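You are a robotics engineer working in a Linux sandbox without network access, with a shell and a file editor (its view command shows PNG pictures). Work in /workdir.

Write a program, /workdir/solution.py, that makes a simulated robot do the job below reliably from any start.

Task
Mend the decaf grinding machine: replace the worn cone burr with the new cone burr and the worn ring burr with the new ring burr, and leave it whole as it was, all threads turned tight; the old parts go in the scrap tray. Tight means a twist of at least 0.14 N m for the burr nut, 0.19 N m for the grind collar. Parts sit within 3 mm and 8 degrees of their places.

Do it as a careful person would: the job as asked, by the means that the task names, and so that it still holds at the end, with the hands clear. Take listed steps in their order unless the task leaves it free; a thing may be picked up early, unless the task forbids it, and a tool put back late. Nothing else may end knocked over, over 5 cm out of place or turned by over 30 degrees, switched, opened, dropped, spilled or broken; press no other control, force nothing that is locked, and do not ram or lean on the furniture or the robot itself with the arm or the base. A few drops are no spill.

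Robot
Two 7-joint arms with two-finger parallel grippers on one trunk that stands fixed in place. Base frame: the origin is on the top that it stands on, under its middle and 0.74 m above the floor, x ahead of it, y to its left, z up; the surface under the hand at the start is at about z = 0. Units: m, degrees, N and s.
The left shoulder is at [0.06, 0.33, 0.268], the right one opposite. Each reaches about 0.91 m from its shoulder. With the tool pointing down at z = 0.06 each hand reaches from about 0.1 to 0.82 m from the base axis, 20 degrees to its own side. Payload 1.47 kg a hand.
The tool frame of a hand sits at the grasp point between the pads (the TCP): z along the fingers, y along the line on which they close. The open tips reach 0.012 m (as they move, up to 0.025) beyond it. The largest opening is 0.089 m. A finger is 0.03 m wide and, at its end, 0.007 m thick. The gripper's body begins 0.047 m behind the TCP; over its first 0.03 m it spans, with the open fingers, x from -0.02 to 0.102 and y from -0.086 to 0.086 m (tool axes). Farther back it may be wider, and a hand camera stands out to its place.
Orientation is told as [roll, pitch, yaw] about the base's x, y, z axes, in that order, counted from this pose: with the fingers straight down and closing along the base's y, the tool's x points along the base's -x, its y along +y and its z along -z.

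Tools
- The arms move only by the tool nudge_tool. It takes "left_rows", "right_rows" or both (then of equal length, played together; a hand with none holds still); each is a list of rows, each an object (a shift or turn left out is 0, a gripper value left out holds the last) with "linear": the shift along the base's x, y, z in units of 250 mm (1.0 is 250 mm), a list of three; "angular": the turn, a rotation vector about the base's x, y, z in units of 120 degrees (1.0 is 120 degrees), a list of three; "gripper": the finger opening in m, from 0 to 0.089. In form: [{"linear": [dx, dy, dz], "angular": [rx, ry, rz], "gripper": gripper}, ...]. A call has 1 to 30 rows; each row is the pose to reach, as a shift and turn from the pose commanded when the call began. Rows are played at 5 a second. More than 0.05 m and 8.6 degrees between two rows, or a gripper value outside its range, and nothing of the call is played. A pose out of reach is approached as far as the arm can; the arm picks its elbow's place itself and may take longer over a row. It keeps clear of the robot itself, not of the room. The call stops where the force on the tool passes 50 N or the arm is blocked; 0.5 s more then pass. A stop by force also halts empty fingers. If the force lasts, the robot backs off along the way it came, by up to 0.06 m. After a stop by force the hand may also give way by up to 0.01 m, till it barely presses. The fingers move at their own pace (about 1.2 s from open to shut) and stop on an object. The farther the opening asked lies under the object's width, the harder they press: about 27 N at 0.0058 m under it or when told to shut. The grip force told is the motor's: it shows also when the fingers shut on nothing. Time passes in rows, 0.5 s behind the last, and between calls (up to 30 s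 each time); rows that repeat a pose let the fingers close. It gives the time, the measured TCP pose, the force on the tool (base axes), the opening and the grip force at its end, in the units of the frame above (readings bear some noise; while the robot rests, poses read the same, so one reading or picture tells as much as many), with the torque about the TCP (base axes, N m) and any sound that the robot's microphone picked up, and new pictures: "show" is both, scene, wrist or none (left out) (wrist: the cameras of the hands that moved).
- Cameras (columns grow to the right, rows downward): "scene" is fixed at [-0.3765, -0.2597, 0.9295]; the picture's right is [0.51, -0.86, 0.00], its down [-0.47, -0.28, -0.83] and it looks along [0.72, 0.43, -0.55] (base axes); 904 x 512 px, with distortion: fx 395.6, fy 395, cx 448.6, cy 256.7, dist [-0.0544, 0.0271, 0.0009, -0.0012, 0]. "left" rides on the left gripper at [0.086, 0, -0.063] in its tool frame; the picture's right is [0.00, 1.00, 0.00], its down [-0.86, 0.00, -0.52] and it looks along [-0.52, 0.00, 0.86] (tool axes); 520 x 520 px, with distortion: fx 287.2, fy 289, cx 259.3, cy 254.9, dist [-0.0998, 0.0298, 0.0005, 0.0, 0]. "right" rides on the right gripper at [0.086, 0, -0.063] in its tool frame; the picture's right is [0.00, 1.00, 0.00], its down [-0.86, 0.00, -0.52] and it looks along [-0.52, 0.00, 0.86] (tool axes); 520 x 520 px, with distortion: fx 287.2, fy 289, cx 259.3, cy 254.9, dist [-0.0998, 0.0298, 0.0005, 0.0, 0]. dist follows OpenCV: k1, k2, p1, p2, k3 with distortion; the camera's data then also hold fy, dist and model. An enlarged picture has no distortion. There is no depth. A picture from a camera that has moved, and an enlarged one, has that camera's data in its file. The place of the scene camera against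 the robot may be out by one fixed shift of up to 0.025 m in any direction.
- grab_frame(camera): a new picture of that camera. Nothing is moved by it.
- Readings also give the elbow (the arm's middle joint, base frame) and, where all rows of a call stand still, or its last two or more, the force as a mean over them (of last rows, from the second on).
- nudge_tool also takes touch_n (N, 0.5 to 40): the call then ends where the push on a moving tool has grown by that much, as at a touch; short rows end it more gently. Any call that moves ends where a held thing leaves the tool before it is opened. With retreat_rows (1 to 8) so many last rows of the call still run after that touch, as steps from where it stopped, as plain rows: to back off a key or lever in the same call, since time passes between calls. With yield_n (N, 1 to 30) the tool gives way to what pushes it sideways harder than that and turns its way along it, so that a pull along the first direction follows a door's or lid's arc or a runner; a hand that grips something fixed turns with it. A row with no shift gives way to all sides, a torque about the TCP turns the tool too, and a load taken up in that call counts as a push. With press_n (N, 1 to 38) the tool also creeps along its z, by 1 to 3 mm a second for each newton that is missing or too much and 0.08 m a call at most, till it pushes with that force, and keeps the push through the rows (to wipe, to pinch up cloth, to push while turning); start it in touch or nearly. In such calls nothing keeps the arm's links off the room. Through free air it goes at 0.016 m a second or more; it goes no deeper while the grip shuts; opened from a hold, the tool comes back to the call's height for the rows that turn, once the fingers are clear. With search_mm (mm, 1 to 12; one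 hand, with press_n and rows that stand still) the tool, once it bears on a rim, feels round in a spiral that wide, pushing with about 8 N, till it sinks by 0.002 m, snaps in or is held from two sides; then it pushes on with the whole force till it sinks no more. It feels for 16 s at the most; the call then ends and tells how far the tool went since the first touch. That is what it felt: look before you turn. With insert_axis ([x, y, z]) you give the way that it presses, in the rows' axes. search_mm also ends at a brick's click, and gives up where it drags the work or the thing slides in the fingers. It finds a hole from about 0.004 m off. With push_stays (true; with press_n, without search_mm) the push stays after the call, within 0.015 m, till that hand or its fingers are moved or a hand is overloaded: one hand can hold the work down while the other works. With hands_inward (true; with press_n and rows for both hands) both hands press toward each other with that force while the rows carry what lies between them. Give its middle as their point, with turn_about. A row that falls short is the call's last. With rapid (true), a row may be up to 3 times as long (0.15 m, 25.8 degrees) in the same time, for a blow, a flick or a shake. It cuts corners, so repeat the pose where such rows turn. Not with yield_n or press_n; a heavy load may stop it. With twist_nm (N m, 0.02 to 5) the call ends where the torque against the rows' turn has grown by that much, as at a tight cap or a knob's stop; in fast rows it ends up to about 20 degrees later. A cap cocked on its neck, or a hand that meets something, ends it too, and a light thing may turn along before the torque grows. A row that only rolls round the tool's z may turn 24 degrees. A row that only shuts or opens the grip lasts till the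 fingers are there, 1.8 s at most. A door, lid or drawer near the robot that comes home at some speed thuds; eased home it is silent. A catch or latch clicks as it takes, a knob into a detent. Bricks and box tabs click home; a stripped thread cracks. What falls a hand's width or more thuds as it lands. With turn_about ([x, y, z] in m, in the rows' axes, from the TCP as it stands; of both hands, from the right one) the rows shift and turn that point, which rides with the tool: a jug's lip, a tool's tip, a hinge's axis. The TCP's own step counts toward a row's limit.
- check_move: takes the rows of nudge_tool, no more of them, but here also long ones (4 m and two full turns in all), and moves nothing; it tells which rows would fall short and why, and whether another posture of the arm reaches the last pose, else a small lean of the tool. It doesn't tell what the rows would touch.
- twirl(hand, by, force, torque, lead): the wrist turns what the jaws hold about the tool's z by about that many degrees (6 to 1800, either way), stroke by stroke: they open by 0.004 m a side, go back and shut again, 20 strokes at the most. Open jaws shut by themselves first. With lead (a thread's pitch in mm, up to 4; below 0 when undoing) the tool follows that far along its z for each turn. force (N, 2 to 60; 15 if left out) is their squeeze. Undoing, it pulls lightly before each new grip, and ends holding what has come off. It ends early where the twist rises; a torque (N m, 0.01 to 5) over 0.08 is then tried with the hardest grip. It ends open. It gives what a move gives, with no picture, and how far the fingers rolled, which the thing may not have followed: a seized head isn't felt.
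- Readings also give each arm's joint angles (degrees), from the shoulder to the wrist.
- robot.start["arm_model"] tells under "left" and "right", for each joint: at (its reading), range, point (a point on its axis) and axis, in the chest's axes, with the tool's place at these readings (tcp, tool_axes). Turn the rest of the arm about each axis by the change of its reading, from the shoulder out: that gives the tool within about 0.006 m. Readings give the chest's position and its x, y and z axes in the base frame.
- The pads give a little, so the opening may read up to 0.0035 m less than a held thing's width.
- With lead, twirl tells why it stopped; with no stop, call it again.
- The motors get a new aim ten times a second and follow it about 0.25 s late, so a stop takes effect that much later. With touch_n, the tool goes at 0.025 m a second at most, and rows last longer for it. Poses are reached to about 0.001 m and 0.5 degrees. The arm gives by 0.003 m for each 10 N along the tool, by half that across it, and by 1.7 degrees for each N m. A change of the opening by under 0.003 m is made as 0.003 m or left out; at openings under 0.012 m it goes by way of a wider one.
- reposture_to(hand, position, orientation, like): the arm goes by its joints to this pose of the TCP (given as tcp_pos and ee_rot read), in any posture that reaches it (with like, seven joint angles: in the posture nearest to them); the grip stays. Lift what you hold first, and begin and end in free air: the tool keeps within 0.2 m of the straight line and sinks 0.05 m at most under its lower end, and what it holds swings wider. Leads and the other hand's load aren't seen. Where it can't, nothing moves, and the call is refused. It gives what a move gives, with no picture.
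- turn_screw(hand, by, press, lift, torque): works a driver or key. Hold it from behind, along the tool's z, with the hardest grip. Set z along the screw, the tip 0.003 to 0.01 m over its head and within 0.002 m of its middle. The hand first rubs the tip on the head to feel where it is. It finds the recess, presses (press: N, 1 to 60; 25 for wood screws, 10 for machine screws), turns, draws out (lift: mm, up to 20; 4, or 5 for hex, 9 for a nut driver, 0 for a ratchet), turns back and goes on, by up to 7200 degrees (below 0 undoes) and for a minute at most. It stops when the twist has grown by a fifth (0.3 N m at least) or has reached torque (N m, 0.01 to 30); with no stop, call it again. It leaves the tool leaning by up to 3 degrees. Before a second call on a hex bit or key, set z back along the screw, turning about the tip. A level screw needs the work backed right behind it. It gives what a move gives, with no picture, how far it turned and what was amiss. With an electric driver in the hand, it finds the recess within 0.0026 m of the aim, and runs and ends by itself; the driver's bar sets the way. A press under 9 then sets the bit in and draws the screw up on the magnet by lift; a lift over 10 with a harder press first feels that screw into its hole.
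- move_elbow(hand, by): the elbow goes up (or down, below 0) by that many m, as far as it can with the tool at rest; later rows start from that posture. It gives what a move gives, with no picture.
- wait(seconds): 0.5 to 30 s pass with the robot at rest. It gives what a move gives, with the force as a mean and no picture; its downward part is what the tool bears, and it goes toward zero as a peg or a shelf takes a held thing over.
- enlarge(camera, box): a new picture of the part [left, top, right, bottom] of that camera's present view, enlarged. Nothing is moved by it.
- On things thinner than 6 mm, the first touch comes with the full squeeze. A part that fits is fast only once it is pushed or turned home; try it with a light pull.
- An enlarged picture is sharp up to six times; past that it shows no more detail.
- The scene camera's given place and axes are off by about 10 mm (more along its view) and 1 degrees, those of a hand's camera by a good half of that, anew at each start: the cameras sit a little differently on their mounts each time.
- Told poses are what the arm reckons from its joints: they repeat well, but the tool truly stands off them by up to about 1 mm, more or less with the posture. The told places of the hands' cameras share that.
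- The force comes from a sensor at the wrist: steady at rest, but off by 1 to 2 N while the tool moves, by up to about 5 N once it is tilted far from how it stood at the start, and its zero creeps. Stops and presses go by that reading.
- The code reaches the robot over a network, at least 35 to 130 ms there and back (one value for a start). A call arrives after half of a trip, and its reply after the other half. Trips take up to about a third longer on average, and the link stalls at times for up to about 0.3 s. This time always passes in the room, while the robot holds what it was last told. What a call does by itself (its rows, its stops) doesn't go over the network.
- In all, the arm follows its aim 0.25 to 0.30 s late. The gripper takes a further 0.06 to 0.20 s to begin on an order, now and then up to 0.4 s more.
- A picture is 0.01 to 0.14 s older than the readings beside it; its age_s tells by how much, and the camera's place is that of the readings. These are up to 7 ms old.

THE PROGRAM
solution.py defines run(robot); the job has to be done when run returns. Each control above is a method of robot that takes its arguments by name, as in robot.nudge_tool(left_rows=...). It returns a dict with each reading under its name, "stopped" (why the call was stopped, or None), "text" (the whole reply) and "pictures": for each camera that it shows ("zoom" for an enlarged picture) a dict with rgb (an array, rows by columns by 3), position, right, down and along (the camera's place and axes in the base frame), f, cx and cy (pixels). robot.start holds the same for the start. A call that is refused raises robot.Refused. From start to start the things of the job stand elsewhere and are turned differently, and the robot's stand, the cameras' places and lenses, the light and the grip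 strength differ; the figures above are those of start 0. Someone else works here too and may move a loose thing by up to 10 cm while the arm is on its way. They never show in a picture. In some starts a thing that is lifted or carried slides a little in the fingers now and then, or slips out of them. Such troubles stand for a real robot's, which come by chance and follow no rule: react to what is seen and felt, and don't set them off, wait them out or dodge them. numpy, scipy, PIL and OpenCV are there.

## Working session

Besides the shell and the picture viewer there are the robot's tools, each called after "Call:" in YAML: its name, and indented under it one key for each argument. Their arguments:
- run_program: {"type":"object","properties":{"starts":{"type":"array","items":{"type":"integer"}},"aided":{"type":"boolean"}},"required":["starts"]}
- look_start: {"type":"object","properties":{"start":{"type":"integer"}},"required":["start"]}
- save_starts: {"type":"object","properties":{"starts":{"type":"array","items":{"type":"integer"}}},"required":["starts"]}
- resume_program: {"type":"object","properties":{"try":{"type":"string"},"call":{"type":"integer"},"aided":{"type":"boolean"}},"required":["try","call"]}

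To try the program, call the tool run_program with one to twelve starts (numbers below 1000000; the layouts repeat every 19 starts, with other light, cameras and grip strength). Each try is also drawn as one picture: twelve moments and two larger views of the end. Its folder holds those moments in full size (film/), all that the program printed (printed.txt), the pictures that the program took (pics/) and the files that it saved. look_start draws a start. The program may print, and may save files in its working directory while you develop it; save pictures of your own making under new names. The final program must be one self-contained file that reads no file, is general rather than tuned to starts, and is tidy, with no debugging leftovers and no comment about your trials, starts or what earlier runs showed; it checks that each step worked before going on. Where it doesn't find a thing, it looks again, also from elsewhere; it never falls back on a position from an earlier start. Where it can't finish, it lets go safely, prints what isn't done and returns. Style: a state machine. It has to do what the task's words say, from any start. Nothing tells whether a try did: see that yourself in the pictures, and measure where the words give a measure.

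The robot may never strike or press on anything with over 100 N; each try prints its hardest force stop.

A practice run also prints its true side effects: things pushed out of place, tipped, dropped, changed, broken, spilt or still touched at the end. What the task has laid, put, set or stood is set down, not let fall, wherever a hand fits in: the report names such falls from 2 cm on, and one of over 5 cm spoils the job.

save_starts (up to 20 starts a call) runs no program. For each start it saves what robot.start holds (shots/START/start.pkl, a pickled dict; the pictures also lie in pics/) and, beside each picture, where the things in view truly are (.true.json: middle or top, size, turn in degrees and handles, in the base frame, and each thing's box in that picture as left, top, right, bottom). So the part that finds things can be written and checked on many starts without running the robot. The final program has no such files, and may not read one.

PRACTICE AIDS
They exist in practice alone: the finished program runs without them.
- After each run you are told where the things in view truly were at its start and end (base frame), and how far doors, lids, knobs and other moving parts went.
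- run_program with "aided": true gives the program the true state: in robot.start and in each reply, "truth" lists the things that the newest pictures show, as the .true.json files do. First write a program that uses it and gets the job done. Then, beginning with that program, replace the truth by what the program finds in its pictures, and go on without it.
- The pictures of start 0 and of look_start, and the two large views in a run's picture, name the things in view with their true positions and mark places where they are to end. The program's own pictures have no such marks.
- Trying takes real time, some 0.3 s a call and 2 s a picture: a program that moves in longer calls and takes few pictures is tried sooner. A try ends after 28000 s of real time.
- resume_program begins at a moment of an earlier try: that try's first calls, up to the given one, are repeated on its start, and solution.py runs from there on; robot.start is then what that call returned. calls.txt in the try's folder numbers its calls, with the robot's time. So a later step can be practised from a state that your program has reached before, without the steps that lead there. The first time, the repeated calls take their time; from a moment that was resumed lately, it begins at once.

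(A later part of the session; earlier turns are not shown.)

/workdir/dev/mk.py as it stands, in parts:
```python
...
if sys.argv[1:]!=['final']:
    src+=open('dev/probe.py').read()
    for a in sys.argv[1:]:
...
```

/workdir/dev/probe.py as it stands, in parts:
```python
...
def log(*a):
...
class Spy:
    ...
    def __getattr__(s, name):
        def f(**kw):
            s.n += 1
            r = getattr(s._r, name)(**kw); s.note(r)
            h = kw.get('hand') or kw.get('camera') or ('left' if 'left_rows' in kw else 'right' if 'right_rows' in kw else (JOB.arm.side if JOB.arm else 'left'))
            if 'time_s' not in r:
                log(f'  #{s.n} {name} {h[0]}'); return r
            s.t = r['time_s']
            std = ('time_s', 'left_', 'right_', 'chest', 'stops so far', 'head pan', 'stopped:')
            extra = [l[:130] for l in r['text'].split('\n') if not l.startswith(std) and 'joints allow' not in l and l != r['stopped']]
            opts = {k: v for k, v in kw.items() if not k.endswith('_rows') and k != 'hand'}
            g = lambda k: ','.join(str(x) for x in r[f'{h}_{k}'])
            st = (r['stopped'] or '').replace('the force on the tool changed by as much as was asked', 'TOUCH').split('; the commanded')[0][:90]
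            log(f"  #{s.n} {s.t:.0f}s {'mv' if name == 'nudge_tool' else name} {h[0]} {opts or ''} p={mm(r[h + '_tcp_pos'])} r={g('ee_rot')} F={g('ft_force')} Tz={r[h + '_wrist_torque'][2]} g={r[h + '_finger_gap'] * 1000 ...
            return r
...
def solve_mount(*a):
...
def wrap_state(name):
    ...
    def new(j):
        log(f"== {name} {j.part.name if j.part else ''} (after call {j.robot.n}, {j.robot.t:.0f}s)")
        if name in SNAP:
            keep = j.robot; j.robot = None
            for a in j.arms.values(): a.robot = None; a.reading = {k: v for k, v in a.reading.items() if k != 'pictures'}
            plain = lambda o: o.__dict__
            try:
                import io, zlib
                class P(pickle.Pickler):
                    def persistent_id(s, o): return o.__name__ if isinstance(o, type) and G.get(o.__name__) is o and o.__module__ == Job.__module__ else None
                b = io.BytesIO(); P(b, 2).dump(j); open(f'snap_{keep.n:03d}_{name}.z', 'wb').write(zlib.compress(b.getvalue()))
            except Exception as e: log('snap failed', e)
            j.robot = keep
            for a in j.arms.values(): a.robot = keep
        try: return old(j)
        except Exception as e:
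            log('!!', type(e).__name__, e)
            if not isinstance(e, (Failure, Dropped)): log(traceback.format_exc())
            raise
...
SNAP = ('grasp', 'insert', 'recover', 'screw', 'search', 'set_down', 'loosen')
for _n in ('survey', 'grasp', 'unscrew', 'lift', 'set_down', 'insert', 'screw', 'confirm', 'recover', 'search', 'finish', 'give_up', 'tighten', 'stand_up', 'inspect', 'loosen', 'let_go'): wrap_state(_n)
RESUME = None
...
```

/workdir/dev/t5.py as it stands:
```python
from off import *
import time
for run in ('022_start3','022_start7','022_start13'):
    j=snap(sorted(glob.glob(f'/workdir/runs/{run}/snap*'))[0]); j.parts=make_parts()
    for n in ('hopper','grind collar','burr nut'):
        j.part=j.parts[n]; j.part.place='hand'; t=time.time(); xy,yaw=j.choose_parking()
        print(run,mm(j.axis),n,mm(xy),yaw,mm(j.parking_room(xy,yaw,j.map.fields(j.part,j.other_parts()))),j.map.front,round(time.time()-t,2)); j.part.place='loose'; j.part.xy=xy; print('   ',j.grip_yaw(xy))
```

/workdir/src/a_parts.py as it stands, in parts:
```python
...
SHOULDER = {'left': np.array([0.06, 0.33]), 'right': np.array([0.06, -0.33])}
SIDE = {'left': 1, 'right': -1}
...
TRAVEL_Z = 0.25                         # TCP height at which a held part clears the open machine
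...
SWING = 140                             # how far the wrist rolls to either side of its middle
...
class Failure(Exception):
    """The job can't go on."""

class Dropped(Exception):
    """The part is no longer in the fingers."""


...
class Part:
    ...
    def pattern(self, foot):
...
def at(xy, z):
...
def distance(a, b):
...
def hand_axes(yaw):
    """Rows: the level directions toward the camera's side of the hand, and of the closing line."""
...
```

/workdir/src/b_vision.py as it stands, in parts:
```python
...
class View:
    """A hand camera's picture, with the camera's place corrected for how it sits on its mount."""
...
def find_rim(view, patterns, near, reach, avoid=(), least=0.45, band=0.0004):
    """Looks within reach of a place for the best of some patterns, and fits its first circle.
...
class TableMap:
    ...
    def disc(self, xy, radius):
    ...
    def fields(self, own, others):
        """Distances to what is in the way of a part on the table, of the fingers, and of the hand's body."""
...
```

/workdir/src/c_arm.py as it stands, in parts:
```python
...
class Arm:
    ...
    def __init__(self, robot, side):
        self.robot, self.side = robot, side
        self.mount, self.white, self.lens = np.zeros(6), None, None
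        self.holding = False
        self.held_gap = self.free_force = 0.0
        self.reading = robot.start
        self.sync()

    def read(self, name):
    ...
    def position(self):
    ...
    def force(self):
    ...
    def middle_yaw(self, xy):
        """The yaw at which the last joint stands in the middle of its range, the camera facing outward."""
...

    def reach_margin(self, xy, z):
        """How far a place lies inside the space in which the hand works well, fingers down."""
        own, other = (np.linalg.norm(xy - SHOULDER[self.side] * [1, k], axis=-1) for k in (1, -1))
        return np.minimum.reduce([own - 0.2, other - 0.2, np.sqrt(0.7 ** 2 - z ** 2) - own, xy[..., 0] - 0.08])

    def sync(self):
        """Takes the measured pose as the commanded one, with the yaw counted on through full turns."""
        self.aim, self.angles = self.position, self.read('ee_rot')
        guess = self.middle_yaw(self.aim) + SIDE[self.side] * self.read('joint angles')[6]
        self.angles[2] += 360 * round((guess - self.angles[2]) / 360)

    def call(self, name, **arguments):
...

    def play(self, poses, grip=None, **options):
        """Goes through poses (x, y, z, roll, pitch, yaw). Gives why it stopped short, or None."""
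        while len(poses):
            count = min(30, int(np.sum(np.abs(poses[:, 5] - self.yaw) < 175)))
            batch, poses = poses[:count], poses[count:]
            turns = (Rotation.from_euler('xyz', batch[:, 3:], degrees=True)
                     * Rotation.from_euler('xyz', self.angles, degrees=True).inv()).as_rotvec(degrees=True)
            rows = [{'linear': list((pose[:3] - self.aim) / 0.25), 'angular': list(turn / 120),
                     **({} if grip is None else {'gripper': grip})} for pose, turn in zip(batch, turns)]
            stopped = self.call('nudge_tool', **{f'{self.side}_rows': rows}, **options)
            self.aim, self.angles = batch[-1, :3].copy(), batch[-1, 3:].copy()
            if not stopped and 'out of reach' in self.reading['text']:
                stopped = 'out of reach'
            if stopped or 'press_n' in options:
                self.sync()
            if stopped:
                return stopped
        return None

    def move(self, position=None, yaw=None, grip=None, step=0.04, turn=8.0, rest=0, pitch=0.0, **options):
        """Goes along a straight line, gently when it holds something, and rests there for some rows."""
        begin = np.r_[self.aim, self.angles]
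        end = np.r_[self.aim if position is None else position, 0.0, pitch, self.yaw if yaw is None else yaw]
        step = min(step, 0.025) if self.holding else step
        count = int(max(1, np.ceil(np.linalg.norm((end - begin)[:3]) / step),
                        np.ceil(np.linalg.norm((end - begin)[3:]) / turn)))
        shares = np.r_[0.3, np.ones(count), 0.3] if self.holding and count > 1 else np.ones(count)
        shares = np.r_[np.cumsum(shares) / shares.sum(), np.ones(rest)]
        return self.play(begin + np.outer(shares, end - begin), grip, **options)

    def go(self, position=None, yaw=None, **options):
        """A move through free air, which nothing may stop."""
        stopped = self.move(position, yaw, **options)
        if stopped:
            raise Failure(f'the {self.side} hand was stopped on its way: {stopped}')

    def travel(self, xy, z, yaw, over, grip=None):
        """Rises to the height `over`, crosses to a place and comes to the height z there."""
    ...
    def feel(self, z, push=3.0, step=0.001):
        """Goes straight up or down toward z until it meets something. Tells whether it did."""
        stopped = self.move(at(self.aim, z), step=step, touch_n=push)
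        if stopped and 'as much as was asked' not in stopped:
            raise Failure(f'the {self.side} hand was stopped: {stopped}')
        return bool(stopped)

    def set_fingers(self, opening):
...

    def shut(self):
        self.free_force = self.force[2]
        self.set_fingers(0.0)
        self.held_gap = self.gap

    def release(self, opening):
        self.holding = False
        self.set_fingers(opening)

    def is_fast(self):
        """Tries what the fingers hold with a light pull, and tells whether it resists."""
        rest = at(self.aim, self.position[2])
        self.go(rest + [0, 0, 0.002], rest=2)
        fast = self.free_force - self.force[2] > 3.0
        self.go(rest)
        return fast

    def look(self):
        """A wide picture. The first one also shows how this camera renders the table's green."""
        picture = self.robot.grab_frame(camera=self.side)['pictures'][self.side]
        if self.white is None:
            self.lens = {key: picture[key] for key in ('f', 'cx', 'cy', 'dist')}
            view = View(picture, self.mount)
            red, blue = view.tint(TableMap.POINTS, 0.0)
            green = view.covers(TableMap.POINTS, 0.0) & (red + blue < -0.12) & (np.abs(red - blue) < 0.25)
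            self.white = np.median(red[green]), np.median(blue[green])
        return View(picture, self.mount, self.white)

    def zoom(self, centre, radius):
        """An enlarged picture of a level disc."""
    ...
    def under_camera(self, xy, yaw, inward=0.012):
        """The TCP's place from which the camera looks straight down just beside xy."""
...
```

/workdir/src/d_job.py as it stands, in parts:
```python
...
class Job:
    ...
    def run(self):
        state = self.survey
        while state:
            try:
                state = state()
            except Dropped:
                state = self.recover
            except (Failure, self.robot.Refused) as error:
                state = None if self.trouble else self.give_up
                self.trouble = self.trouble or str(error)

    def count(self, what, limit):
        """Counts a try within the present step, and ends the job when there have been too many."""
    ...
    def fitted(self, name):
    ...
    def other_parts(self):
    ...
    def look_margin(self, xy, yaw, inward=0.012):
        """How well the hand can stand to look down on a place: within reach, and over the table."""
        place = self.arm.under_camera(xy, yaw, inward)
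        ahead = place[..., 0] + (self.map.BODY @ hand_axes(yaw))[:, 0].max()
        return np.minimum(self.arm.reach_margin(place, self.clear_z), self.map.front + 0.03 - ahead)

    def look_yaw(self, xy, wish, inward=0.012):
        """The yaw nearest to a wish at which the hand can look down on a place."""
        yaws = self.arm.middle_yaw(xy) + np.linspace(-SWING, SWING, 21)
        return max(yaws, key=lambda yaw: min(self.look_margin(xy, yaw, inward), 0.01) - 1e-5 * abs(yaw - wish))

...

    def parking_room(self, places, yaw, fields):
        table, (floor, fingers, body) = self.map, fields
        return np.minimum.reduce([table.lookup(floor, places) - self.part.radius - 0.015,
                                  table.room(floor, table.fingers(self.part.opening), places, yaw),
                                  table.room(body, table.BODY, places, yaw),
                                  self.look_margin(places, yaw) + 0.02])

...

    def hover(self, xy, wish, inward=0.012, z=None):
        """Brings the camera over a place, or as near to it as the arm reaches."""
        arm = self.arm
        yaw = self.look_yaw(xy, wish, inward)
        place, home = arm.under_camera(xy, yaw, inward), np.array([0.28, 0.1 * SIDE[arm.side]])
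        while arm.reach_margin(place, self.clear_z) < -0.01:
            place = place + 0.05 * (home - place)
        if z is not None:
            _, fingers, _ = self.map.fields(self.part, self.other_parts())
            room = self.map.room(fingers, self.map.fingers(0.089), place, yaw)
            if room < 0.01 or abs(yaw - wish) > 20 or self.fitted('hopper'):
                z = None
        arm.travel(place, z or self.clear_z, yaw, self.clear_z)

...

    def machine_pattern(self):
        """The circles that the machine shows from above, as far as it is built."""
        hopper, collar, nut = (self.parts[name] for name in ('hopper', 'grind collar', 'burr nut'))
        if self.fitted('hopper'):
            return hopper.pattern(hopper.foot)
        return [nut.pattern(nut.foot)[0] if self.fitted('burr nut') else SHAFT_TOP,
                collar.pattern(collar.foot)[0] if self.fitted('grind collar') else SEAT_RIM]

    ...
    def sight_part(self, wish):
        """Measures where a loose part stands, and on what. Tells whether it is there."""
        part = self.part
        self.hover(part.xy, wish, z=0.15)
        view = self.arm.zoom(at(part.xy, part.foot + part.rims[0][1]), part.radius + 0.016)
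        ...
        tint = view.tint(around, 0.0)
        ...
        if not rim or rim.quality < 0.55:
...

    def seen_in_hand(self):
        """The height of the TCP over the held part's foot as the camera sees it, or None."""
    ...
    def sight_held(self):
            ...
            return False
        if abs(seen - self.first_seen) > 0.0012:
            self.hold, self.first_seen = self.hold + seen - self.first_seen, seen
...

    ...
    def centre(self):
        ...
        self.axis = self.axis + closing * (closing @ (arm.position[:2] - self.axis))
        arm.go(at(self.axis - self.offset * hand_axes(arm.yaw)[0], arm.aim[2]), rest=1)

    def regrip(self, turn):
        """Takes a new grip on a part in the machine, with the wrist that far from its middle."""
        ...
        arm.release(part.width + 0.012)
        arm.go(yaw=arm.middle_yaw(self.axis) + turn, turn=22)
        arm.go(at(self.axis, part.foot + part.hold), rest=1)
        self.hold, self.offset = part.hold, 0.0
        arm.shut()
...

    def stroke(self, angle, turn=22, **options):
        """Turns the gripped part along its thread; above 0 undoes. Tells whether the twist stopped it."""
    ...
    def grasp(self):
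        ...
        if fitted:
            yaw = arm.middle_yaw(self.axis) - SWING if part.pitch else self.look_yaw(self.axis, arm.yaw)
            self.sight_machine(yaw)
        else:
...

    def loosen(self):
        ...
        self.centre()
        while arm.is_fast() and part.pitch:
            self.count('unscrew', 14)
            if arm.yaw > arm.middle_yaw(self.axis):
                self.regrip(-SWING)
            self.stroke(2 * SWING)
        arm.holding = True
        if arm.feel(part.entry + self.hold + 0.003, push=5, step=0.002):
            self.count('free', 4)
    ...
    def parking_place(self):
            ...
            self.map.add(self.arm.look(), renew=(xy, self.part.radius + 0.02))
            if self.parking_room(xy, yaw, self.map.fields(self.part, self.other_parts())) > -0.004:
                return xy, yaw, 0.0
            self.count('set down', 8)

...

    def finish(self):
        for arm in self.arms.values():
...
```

```bash
cd /workdir; python3 - <<'E'
s=open('src/a_parts.py').read()
s=s.replace('''class Dropped(Exception):''','''class Hindered(Exception):
    """A move was stopped that should have been free."""


class Dropped(Exception):''')
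open('src/a_parts.py','w').write(s)

s=open('src/c_arm.py').read()
a=s.index('    def play('); b=s.index('    def move(')
s=s[:a]+'''    def rows(self, poses):
        """Poses (x, y, z, roll, pitch, yaw) as rows that count from the commanded pose."""
        turns = (Rotation.from_euler('xyz', poses[:, 3:], degrees=True)
                 * Rotation.from_euler('xyz', self.angles, degrees=True).inv()).as_rotvec(degrees=True)
        for pose, turn in zip(poses, turns):
            if abs(pose[5] - self.yaw - turn[2]) > 180:
                turn *= 1 - 360 / np.linalg.norm(turn)
        return [{'linear': list((pose[:3] - self.aim) / 0.25), 'angular': list(turn / 120)}
                for pose, turn in zip(poses, turns)]

    def reaches(self, xy, z, yaw, over):
        """Whether the hand can cross to a place at the height `over` and come to the height z there."""
        begin, end = np.r_[at(self.aim, over), 0, 0, self.yaw], np.r_[at(xy, over), 0, 0, yaw]
        poses = np.r_[np.linspace(begin, end, 5), [np.r_[at(xy, z), 0, 0, yaw]]]
        if abs(yaw - self.yaw) > 300:
            poses[:, 5] = np.clip(poses[:, 5], self.yaw - 300, self.yaw + 300)
        return 'every row is in reach' in self.robot.check_move(**{f'{self.side}_rows': self.rows(poses)})['text']

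    def play(self, poses, grip=None, **options):
        """Goes through poses. Gives why it stopped short, or None."""
        while len(poses):
            count = min(30, int(np.sum(np.abs(poses[:, 5] - self.yaw) < 300)))
            batch, poses = poses[:count], poses[count:]
            rows = [row if grip is None else {**row, 'gripper': grip} for row in self.rows(batch)]
            stopped = self.call('nudge_tool', **{f'{self.side}_rows': rows}, **options)
            self.aim, self.angles = batch[-1, :3].copy(), batch[-1, 3:].copy()
            if not stopped and 'out of reach' in self.reading['text']:
                stopped = 'out of reach'
            if stopped:
                self.sync()
                return stopped
        return None

'''+s[b:]
s=s.replace("raise Failure(f'the {self.side} hand was stopped on its way: {stopped}')","raise Hindered(f'the {self.side} hand was stopped on its way: {stopped}')")
s=s.replace("raise Failure(f'the {self.side} hand was stopped: {stopped}')","raise Hindered(f'the {self.side} hand was stopped: {stopped}')")
a=s.index('    def reach_margin('); b=s.index('    def sync(')
s=s[:a]+'''    def reach_margin(self, xy, z, yaw=None):
        """How far a place lies inside the space in which the hand works well, fingers down."""
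        def from_shoulders(points):
            return [np.linalg.norm(points - SHOULDER[self.side] * [1, k], axis=-1) for k in (1, -1)]

        own, other = from_shoulders(xy)
        margins = [own - 0.2, other - 0.2, np.sqrt(0.7 ** 2 - z ** 2) - own, xy[..., 0] - 0.08]
        if yaw is not None:
            margins += [away - 0.15 for away in from_shoulders(xy + 0.1 * hand_axes(yaw)[0])]
        return np.minimum.reduce(margins)

'''+s[b:]
a=s.index('    def shut('); b=s.index('    def look(')
s=s[:a]+'''    def shut(self):
        self.set_fingers(0.0)
        self.held_gap = self.gap

    def release(self, opening):
        self.holding = False
        self.set_fingers(opening)

    def is_fast(self):
        """Tries what the fingers hold with a light pull, and tells whether it stays down."""
        rest = at(self.aim, self.position[2])
        self.go(rest + [0, 0, 0.002], rest=2)
        fast = self.position[2] - rest[2] < 0.0008
        self.go(rest)
        return fast

'''+s[b:]
s=s.replace("self.held_gap = self.free_force = 0.0","self.held_gap = 0.0")
open('src/c_arm.py','w').write(s)

s=open('src/d_job.py').read()
s=s.replace('''            except (Failure, self.robot.Refused) as error:
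''','''            except (Hindered, self.robot.Refused) as error:
                self.tries['move'] += 1
                state = self.back_off if self.tries['move'] <= 4 and not self.trouble else self.fail(error)
            except Failure as error:
                state = self.fail(error)

    def fail(self, error):
''').replace('''                state = None if self.trouble else self.give_up
                self.trouble = self.trouble or str(error)
''','''        state = None if self.trouble else self.give_up
        self.trouble = self.trouble or str(error)
        return state
''')
s=s.replace("return np.minimum(self.arm.reach_margin(place, self.clear_z), self.map.front + 0.03 - ahead)","return np.minimum(self.arm.reach_margin(place, self.clear_z, yaw), self.map.front + 0.03 - ahead)")
a=s.index('    def look_yaw('); b=s.index('    def parking_room(')
s=s[:a]+'''    def yaws(self, xy):
        return self.arm.middle_yaw(xy) + np.linspace(-SWING, SWING, 21)

    def look_yaws(self, xy, wish, inward=0.012):
        """Yaws for looking down on a place: the good ones first, and of those the nearest to a wish."""
        return sorted(self.yaws(xy),
                      key=lambda yaw: 1e-5 * abs(yaw - wish) - min(self.look_margin(xy, yaw, inward), 0.01))

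    def grip_yaw(self, xy):
        """A yaw at which the fingers and the hand have room at a place on the table or in a tray."""
        arm, table = self.arm, self.map
        _, fingers, body = table.fields(self.part, self.other_parts())

        def score(yaw):
            room = min(table.room(body, table.BODY, xy, yaw), arm.reach_margin(xy, 0.0, yaw) + 0.02,
                       table.room(fingers, table.fingers(self.part.opening), xy, yaw))
            return min(room, 0.02) + 0.3 * min(self.look_margin(xy, yaw), 0.01) - 1e-5 * abs(yaw - arm.yaw)

        for yaw in sorted(self.yaws(xy), key=score, reverse=True):
            if arm.reaches(xy, self.part.hold, yaw, self.clear_z):
                return yaw
        raise Failure(f'the {arm.side} hand does not reach the place of the {self.part.name}')

'''+s[b:]
s=s.replace("""                                  self.look_margin(places, yaw) + 0.02])""","""                                  self.arm.reach_margin(places, TRAVEL_Z, yaw) + 0.02,
                                  self.look_margin(places, yaw) + 0.02])""")
a=s.index('    def hover('); b=s.index('    def machine_pattern(')
s=s[:a]+'''    def hover(self, xy, wish, inward=0.012, low=False):
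        """Brings the camera over a place, or as near to it as the arm reaches."""
        arm, table = self.arm, self.map
        home = np.array([0.28, 0.1 * SIDE[arm.side]])
        for yaw in self.look_yaws(xy, wish, inward):
            place, z = arm.under_camera(xy, yaw, inward), self.clear_z
            while arm.reach_margin(place, z) < -0.01:
                place = place + 0.05 * (home - place)
            if low and abs(yaw - wish) < 20 and not self.fitted('hopper'):
                _, fingers, _ = table.fields(self.part, self.other_parts())
                z = 0.15 if table.room(fingers, table.fingers(0.089), place, yaw) > 0.01 else z
            if arm.reaches(place, z, yaw, self.clear_z):
                return arm.travel(place, z, yaw, self.clear_z)
        raise Hindered(f'the {arm.side} hand found no way to look')

    def calibrate(self, arm):
        """Finds how the hand's camera sits on its mount, from views of the lid all round."""
        radius, z = self.parts['hopper'].pattern(self.parts['hopper'].seat)[0]
        sizes = [[(radius * scale, z)] for scale in np.arange(0.9, 1.12, 0.015)]
        pictures, sightings, misses = [], [], []
        for turn, high, aside in ((-110, 1, 0), (-110, 0, 0), (-40, 0, 0.02), (-20, 1, -0.035),
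                                  (20, 1, 0.035), (40, 0, -0.02), (110, 0, 0), (110, 1, 0)):
            yaw = arm.middle_yaw(self.axis) + turn
            place = arm.under_camera(self.axis, yaw, 0.02) + aside * hand_axes(yaw)[1]
            ceiling = np.sqrt(max(0.7 ** 2 - distance(place, SHOULDER[arm.side]) ** 2, 0))
            arm.move(at(place, np.clip(ceiling, 0.32, 0.46 if high else 0.32)), yaw, rest=1)
            view = arm.zoom(at(self.axis, z), 0.046)
            pictures.append(view.picture)
            rim = find_rim(view, sizes, self.axis, 0.022, band=0.001)
            if rim and rim.quality > 0.4:
                sightings.append((view.picture, rim))
                arm.mount, self.axis, misses = solve_mount(sightings, z, radius)
        for _ in range(2):
            rims = [find_rim(View(picture, arm.mount), [[(radius, z)]], self.axis, 0.003, band=0.001)
                    for picture in pictures]
            sightings = [(picture, rim) for picture, rim in zip(pictures, rims) if rim and rim.quality > 0.45]
            if len(sightings) < 7:
                return False
            arm.mount, self.axis, misses = solve_mount(sightings, z, radius)
        return max(misses) < 0.001

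'''+s[b:]
s=s.replace("self.hover(part.xy, wish, z=0.15)","self.hover(part.xy, wish, low=True)")
s=s.replace("if abs(seen - self.first_seen) > 0.0012:","if abs(seen - self.first_seen) > 0.001 + 0.05 * self.part.radius:")
s=s.replace("self.look_yaw(self.axis, arm.yaw)","self.look_yaws(self.axis, arm.yaw)[0]")
s=s.replace('''        arm.go(at(self.axis - self.offset * hand_axes(arm.yaw)[0], arm.aim[2]), rest=1)
''','''        if abs(closing @ arm.force[:2]) > 4:
            arm.go(at(arm.position, arm.aim[2]), rest=1)
''')
s=s.replace('''        arm.go(yaw=arm.middle_yaw(self.axis) + turn, turn=22)
        arm.go(at(self.axis, part.foot + part.hold), rest=1)
''','''        arm.go(at(self.axis, part.foot + part.hold), arm.middle_yaw(self.axis) + turn, turn=22, rest=1)
''')
s=s.replace('''        while arm.is_fast() and part.pitch:
            self.count('unscrew', 14)
            if arm.yaw > arm.middle_yaw(self.axis):
                self.regrip(-SWING)
            self.stroke(2 * SWING)
        arm.holding = True
''','''        while part.pitch and (part.foot < part.start - 1.5 * part.pitch or arm.is_fast()):
            self.count('unscrew', 14)
            if arm.yaw > arm.middle_yaw(self.axis):
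                self.regrip(-SWING)
            self.stroke(2 * SWING)
        if part.pitch:
            self.first_seen = self.seen_in_hand()
        arm.holding = True
''')
s=s.replace('''            if self.parking_room(xy, yaw, self.map.fields(self.part, self.other_parts())) > -0.004:
                return xy, yaw, 0.0
''','''            if not self.arm.reaches(xy, self.hold, yaw, TRAVEL_Z):
                self.map.bare &= ~self.map.disc(xy, 0.01)
            elif self.parking_room(xy, yaw, self.map.fields(self.part, self.other_parts())) > -0.004:
                return xy, yaw, 0.0
''')
s=s.replace('''    def finish(self):''','''    def back_off(self):
        """A move was hindered. Goes up into free air and takes up the step again."""
        arm = self.arm
        if not arm:
            return self.survey
        if arm.holding:
            return self.lift
        arm.release(self.part.opening)
        arm.go(at(arm.aim, self.clear_z))
        return self.next_step if self.part.xy is None and self.part.place == 'loose' else self.grasp

    def finish(self):''')
open('src/d_job.py','w').write(s)
s=open('dev/probe.py').read()
s=s.replace("log(f'  #{s.n} {name} {h[0]}'); return r","log(f'  #{s.n} {name} {h[0]}', r['text'][:150].replace('\\n', ' ') if name == 'check_move' and 'every row' not in r['text'] else ''); return r")
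s=s.replace("(Failure, Dropped))","(Failure, Dropped, Hindered))").replace("'loosen', 'let_go')","'loosen', 'let_go', 'back_off')")
open('dev/probe.py','w').write(s)
E
python3 dev/mk.py; cd dev; python3 t5.py
```

```text
lines 1170
022_start3 234.7,157.0 hopper 256.0,-88.0 -0.0 108.0 0.4360000000000005 0.1
Traceback (most recent call last):
  File "/workdir/dev/t5.py", line 7, in <module>
    print(run,mm(j.axis),n,mm(xy),yaw,mm(j.parking_room(xy,yaw,j.map.fields(j.part,j.other_parts()))),j.map.front,round(time.time()-t,2)); j.part.place='loose'; j.part.xy=xy; print('   ',j.grip_yaw(xy))
                                                                                                                                                                                           ~~~~~~~~~~^^^^
  File "<string>", line 630, in grip_yaw
  File "<string>", line 450, in reaches
AttributeError: 'NoneType' object has no attribute 'check_move'
```

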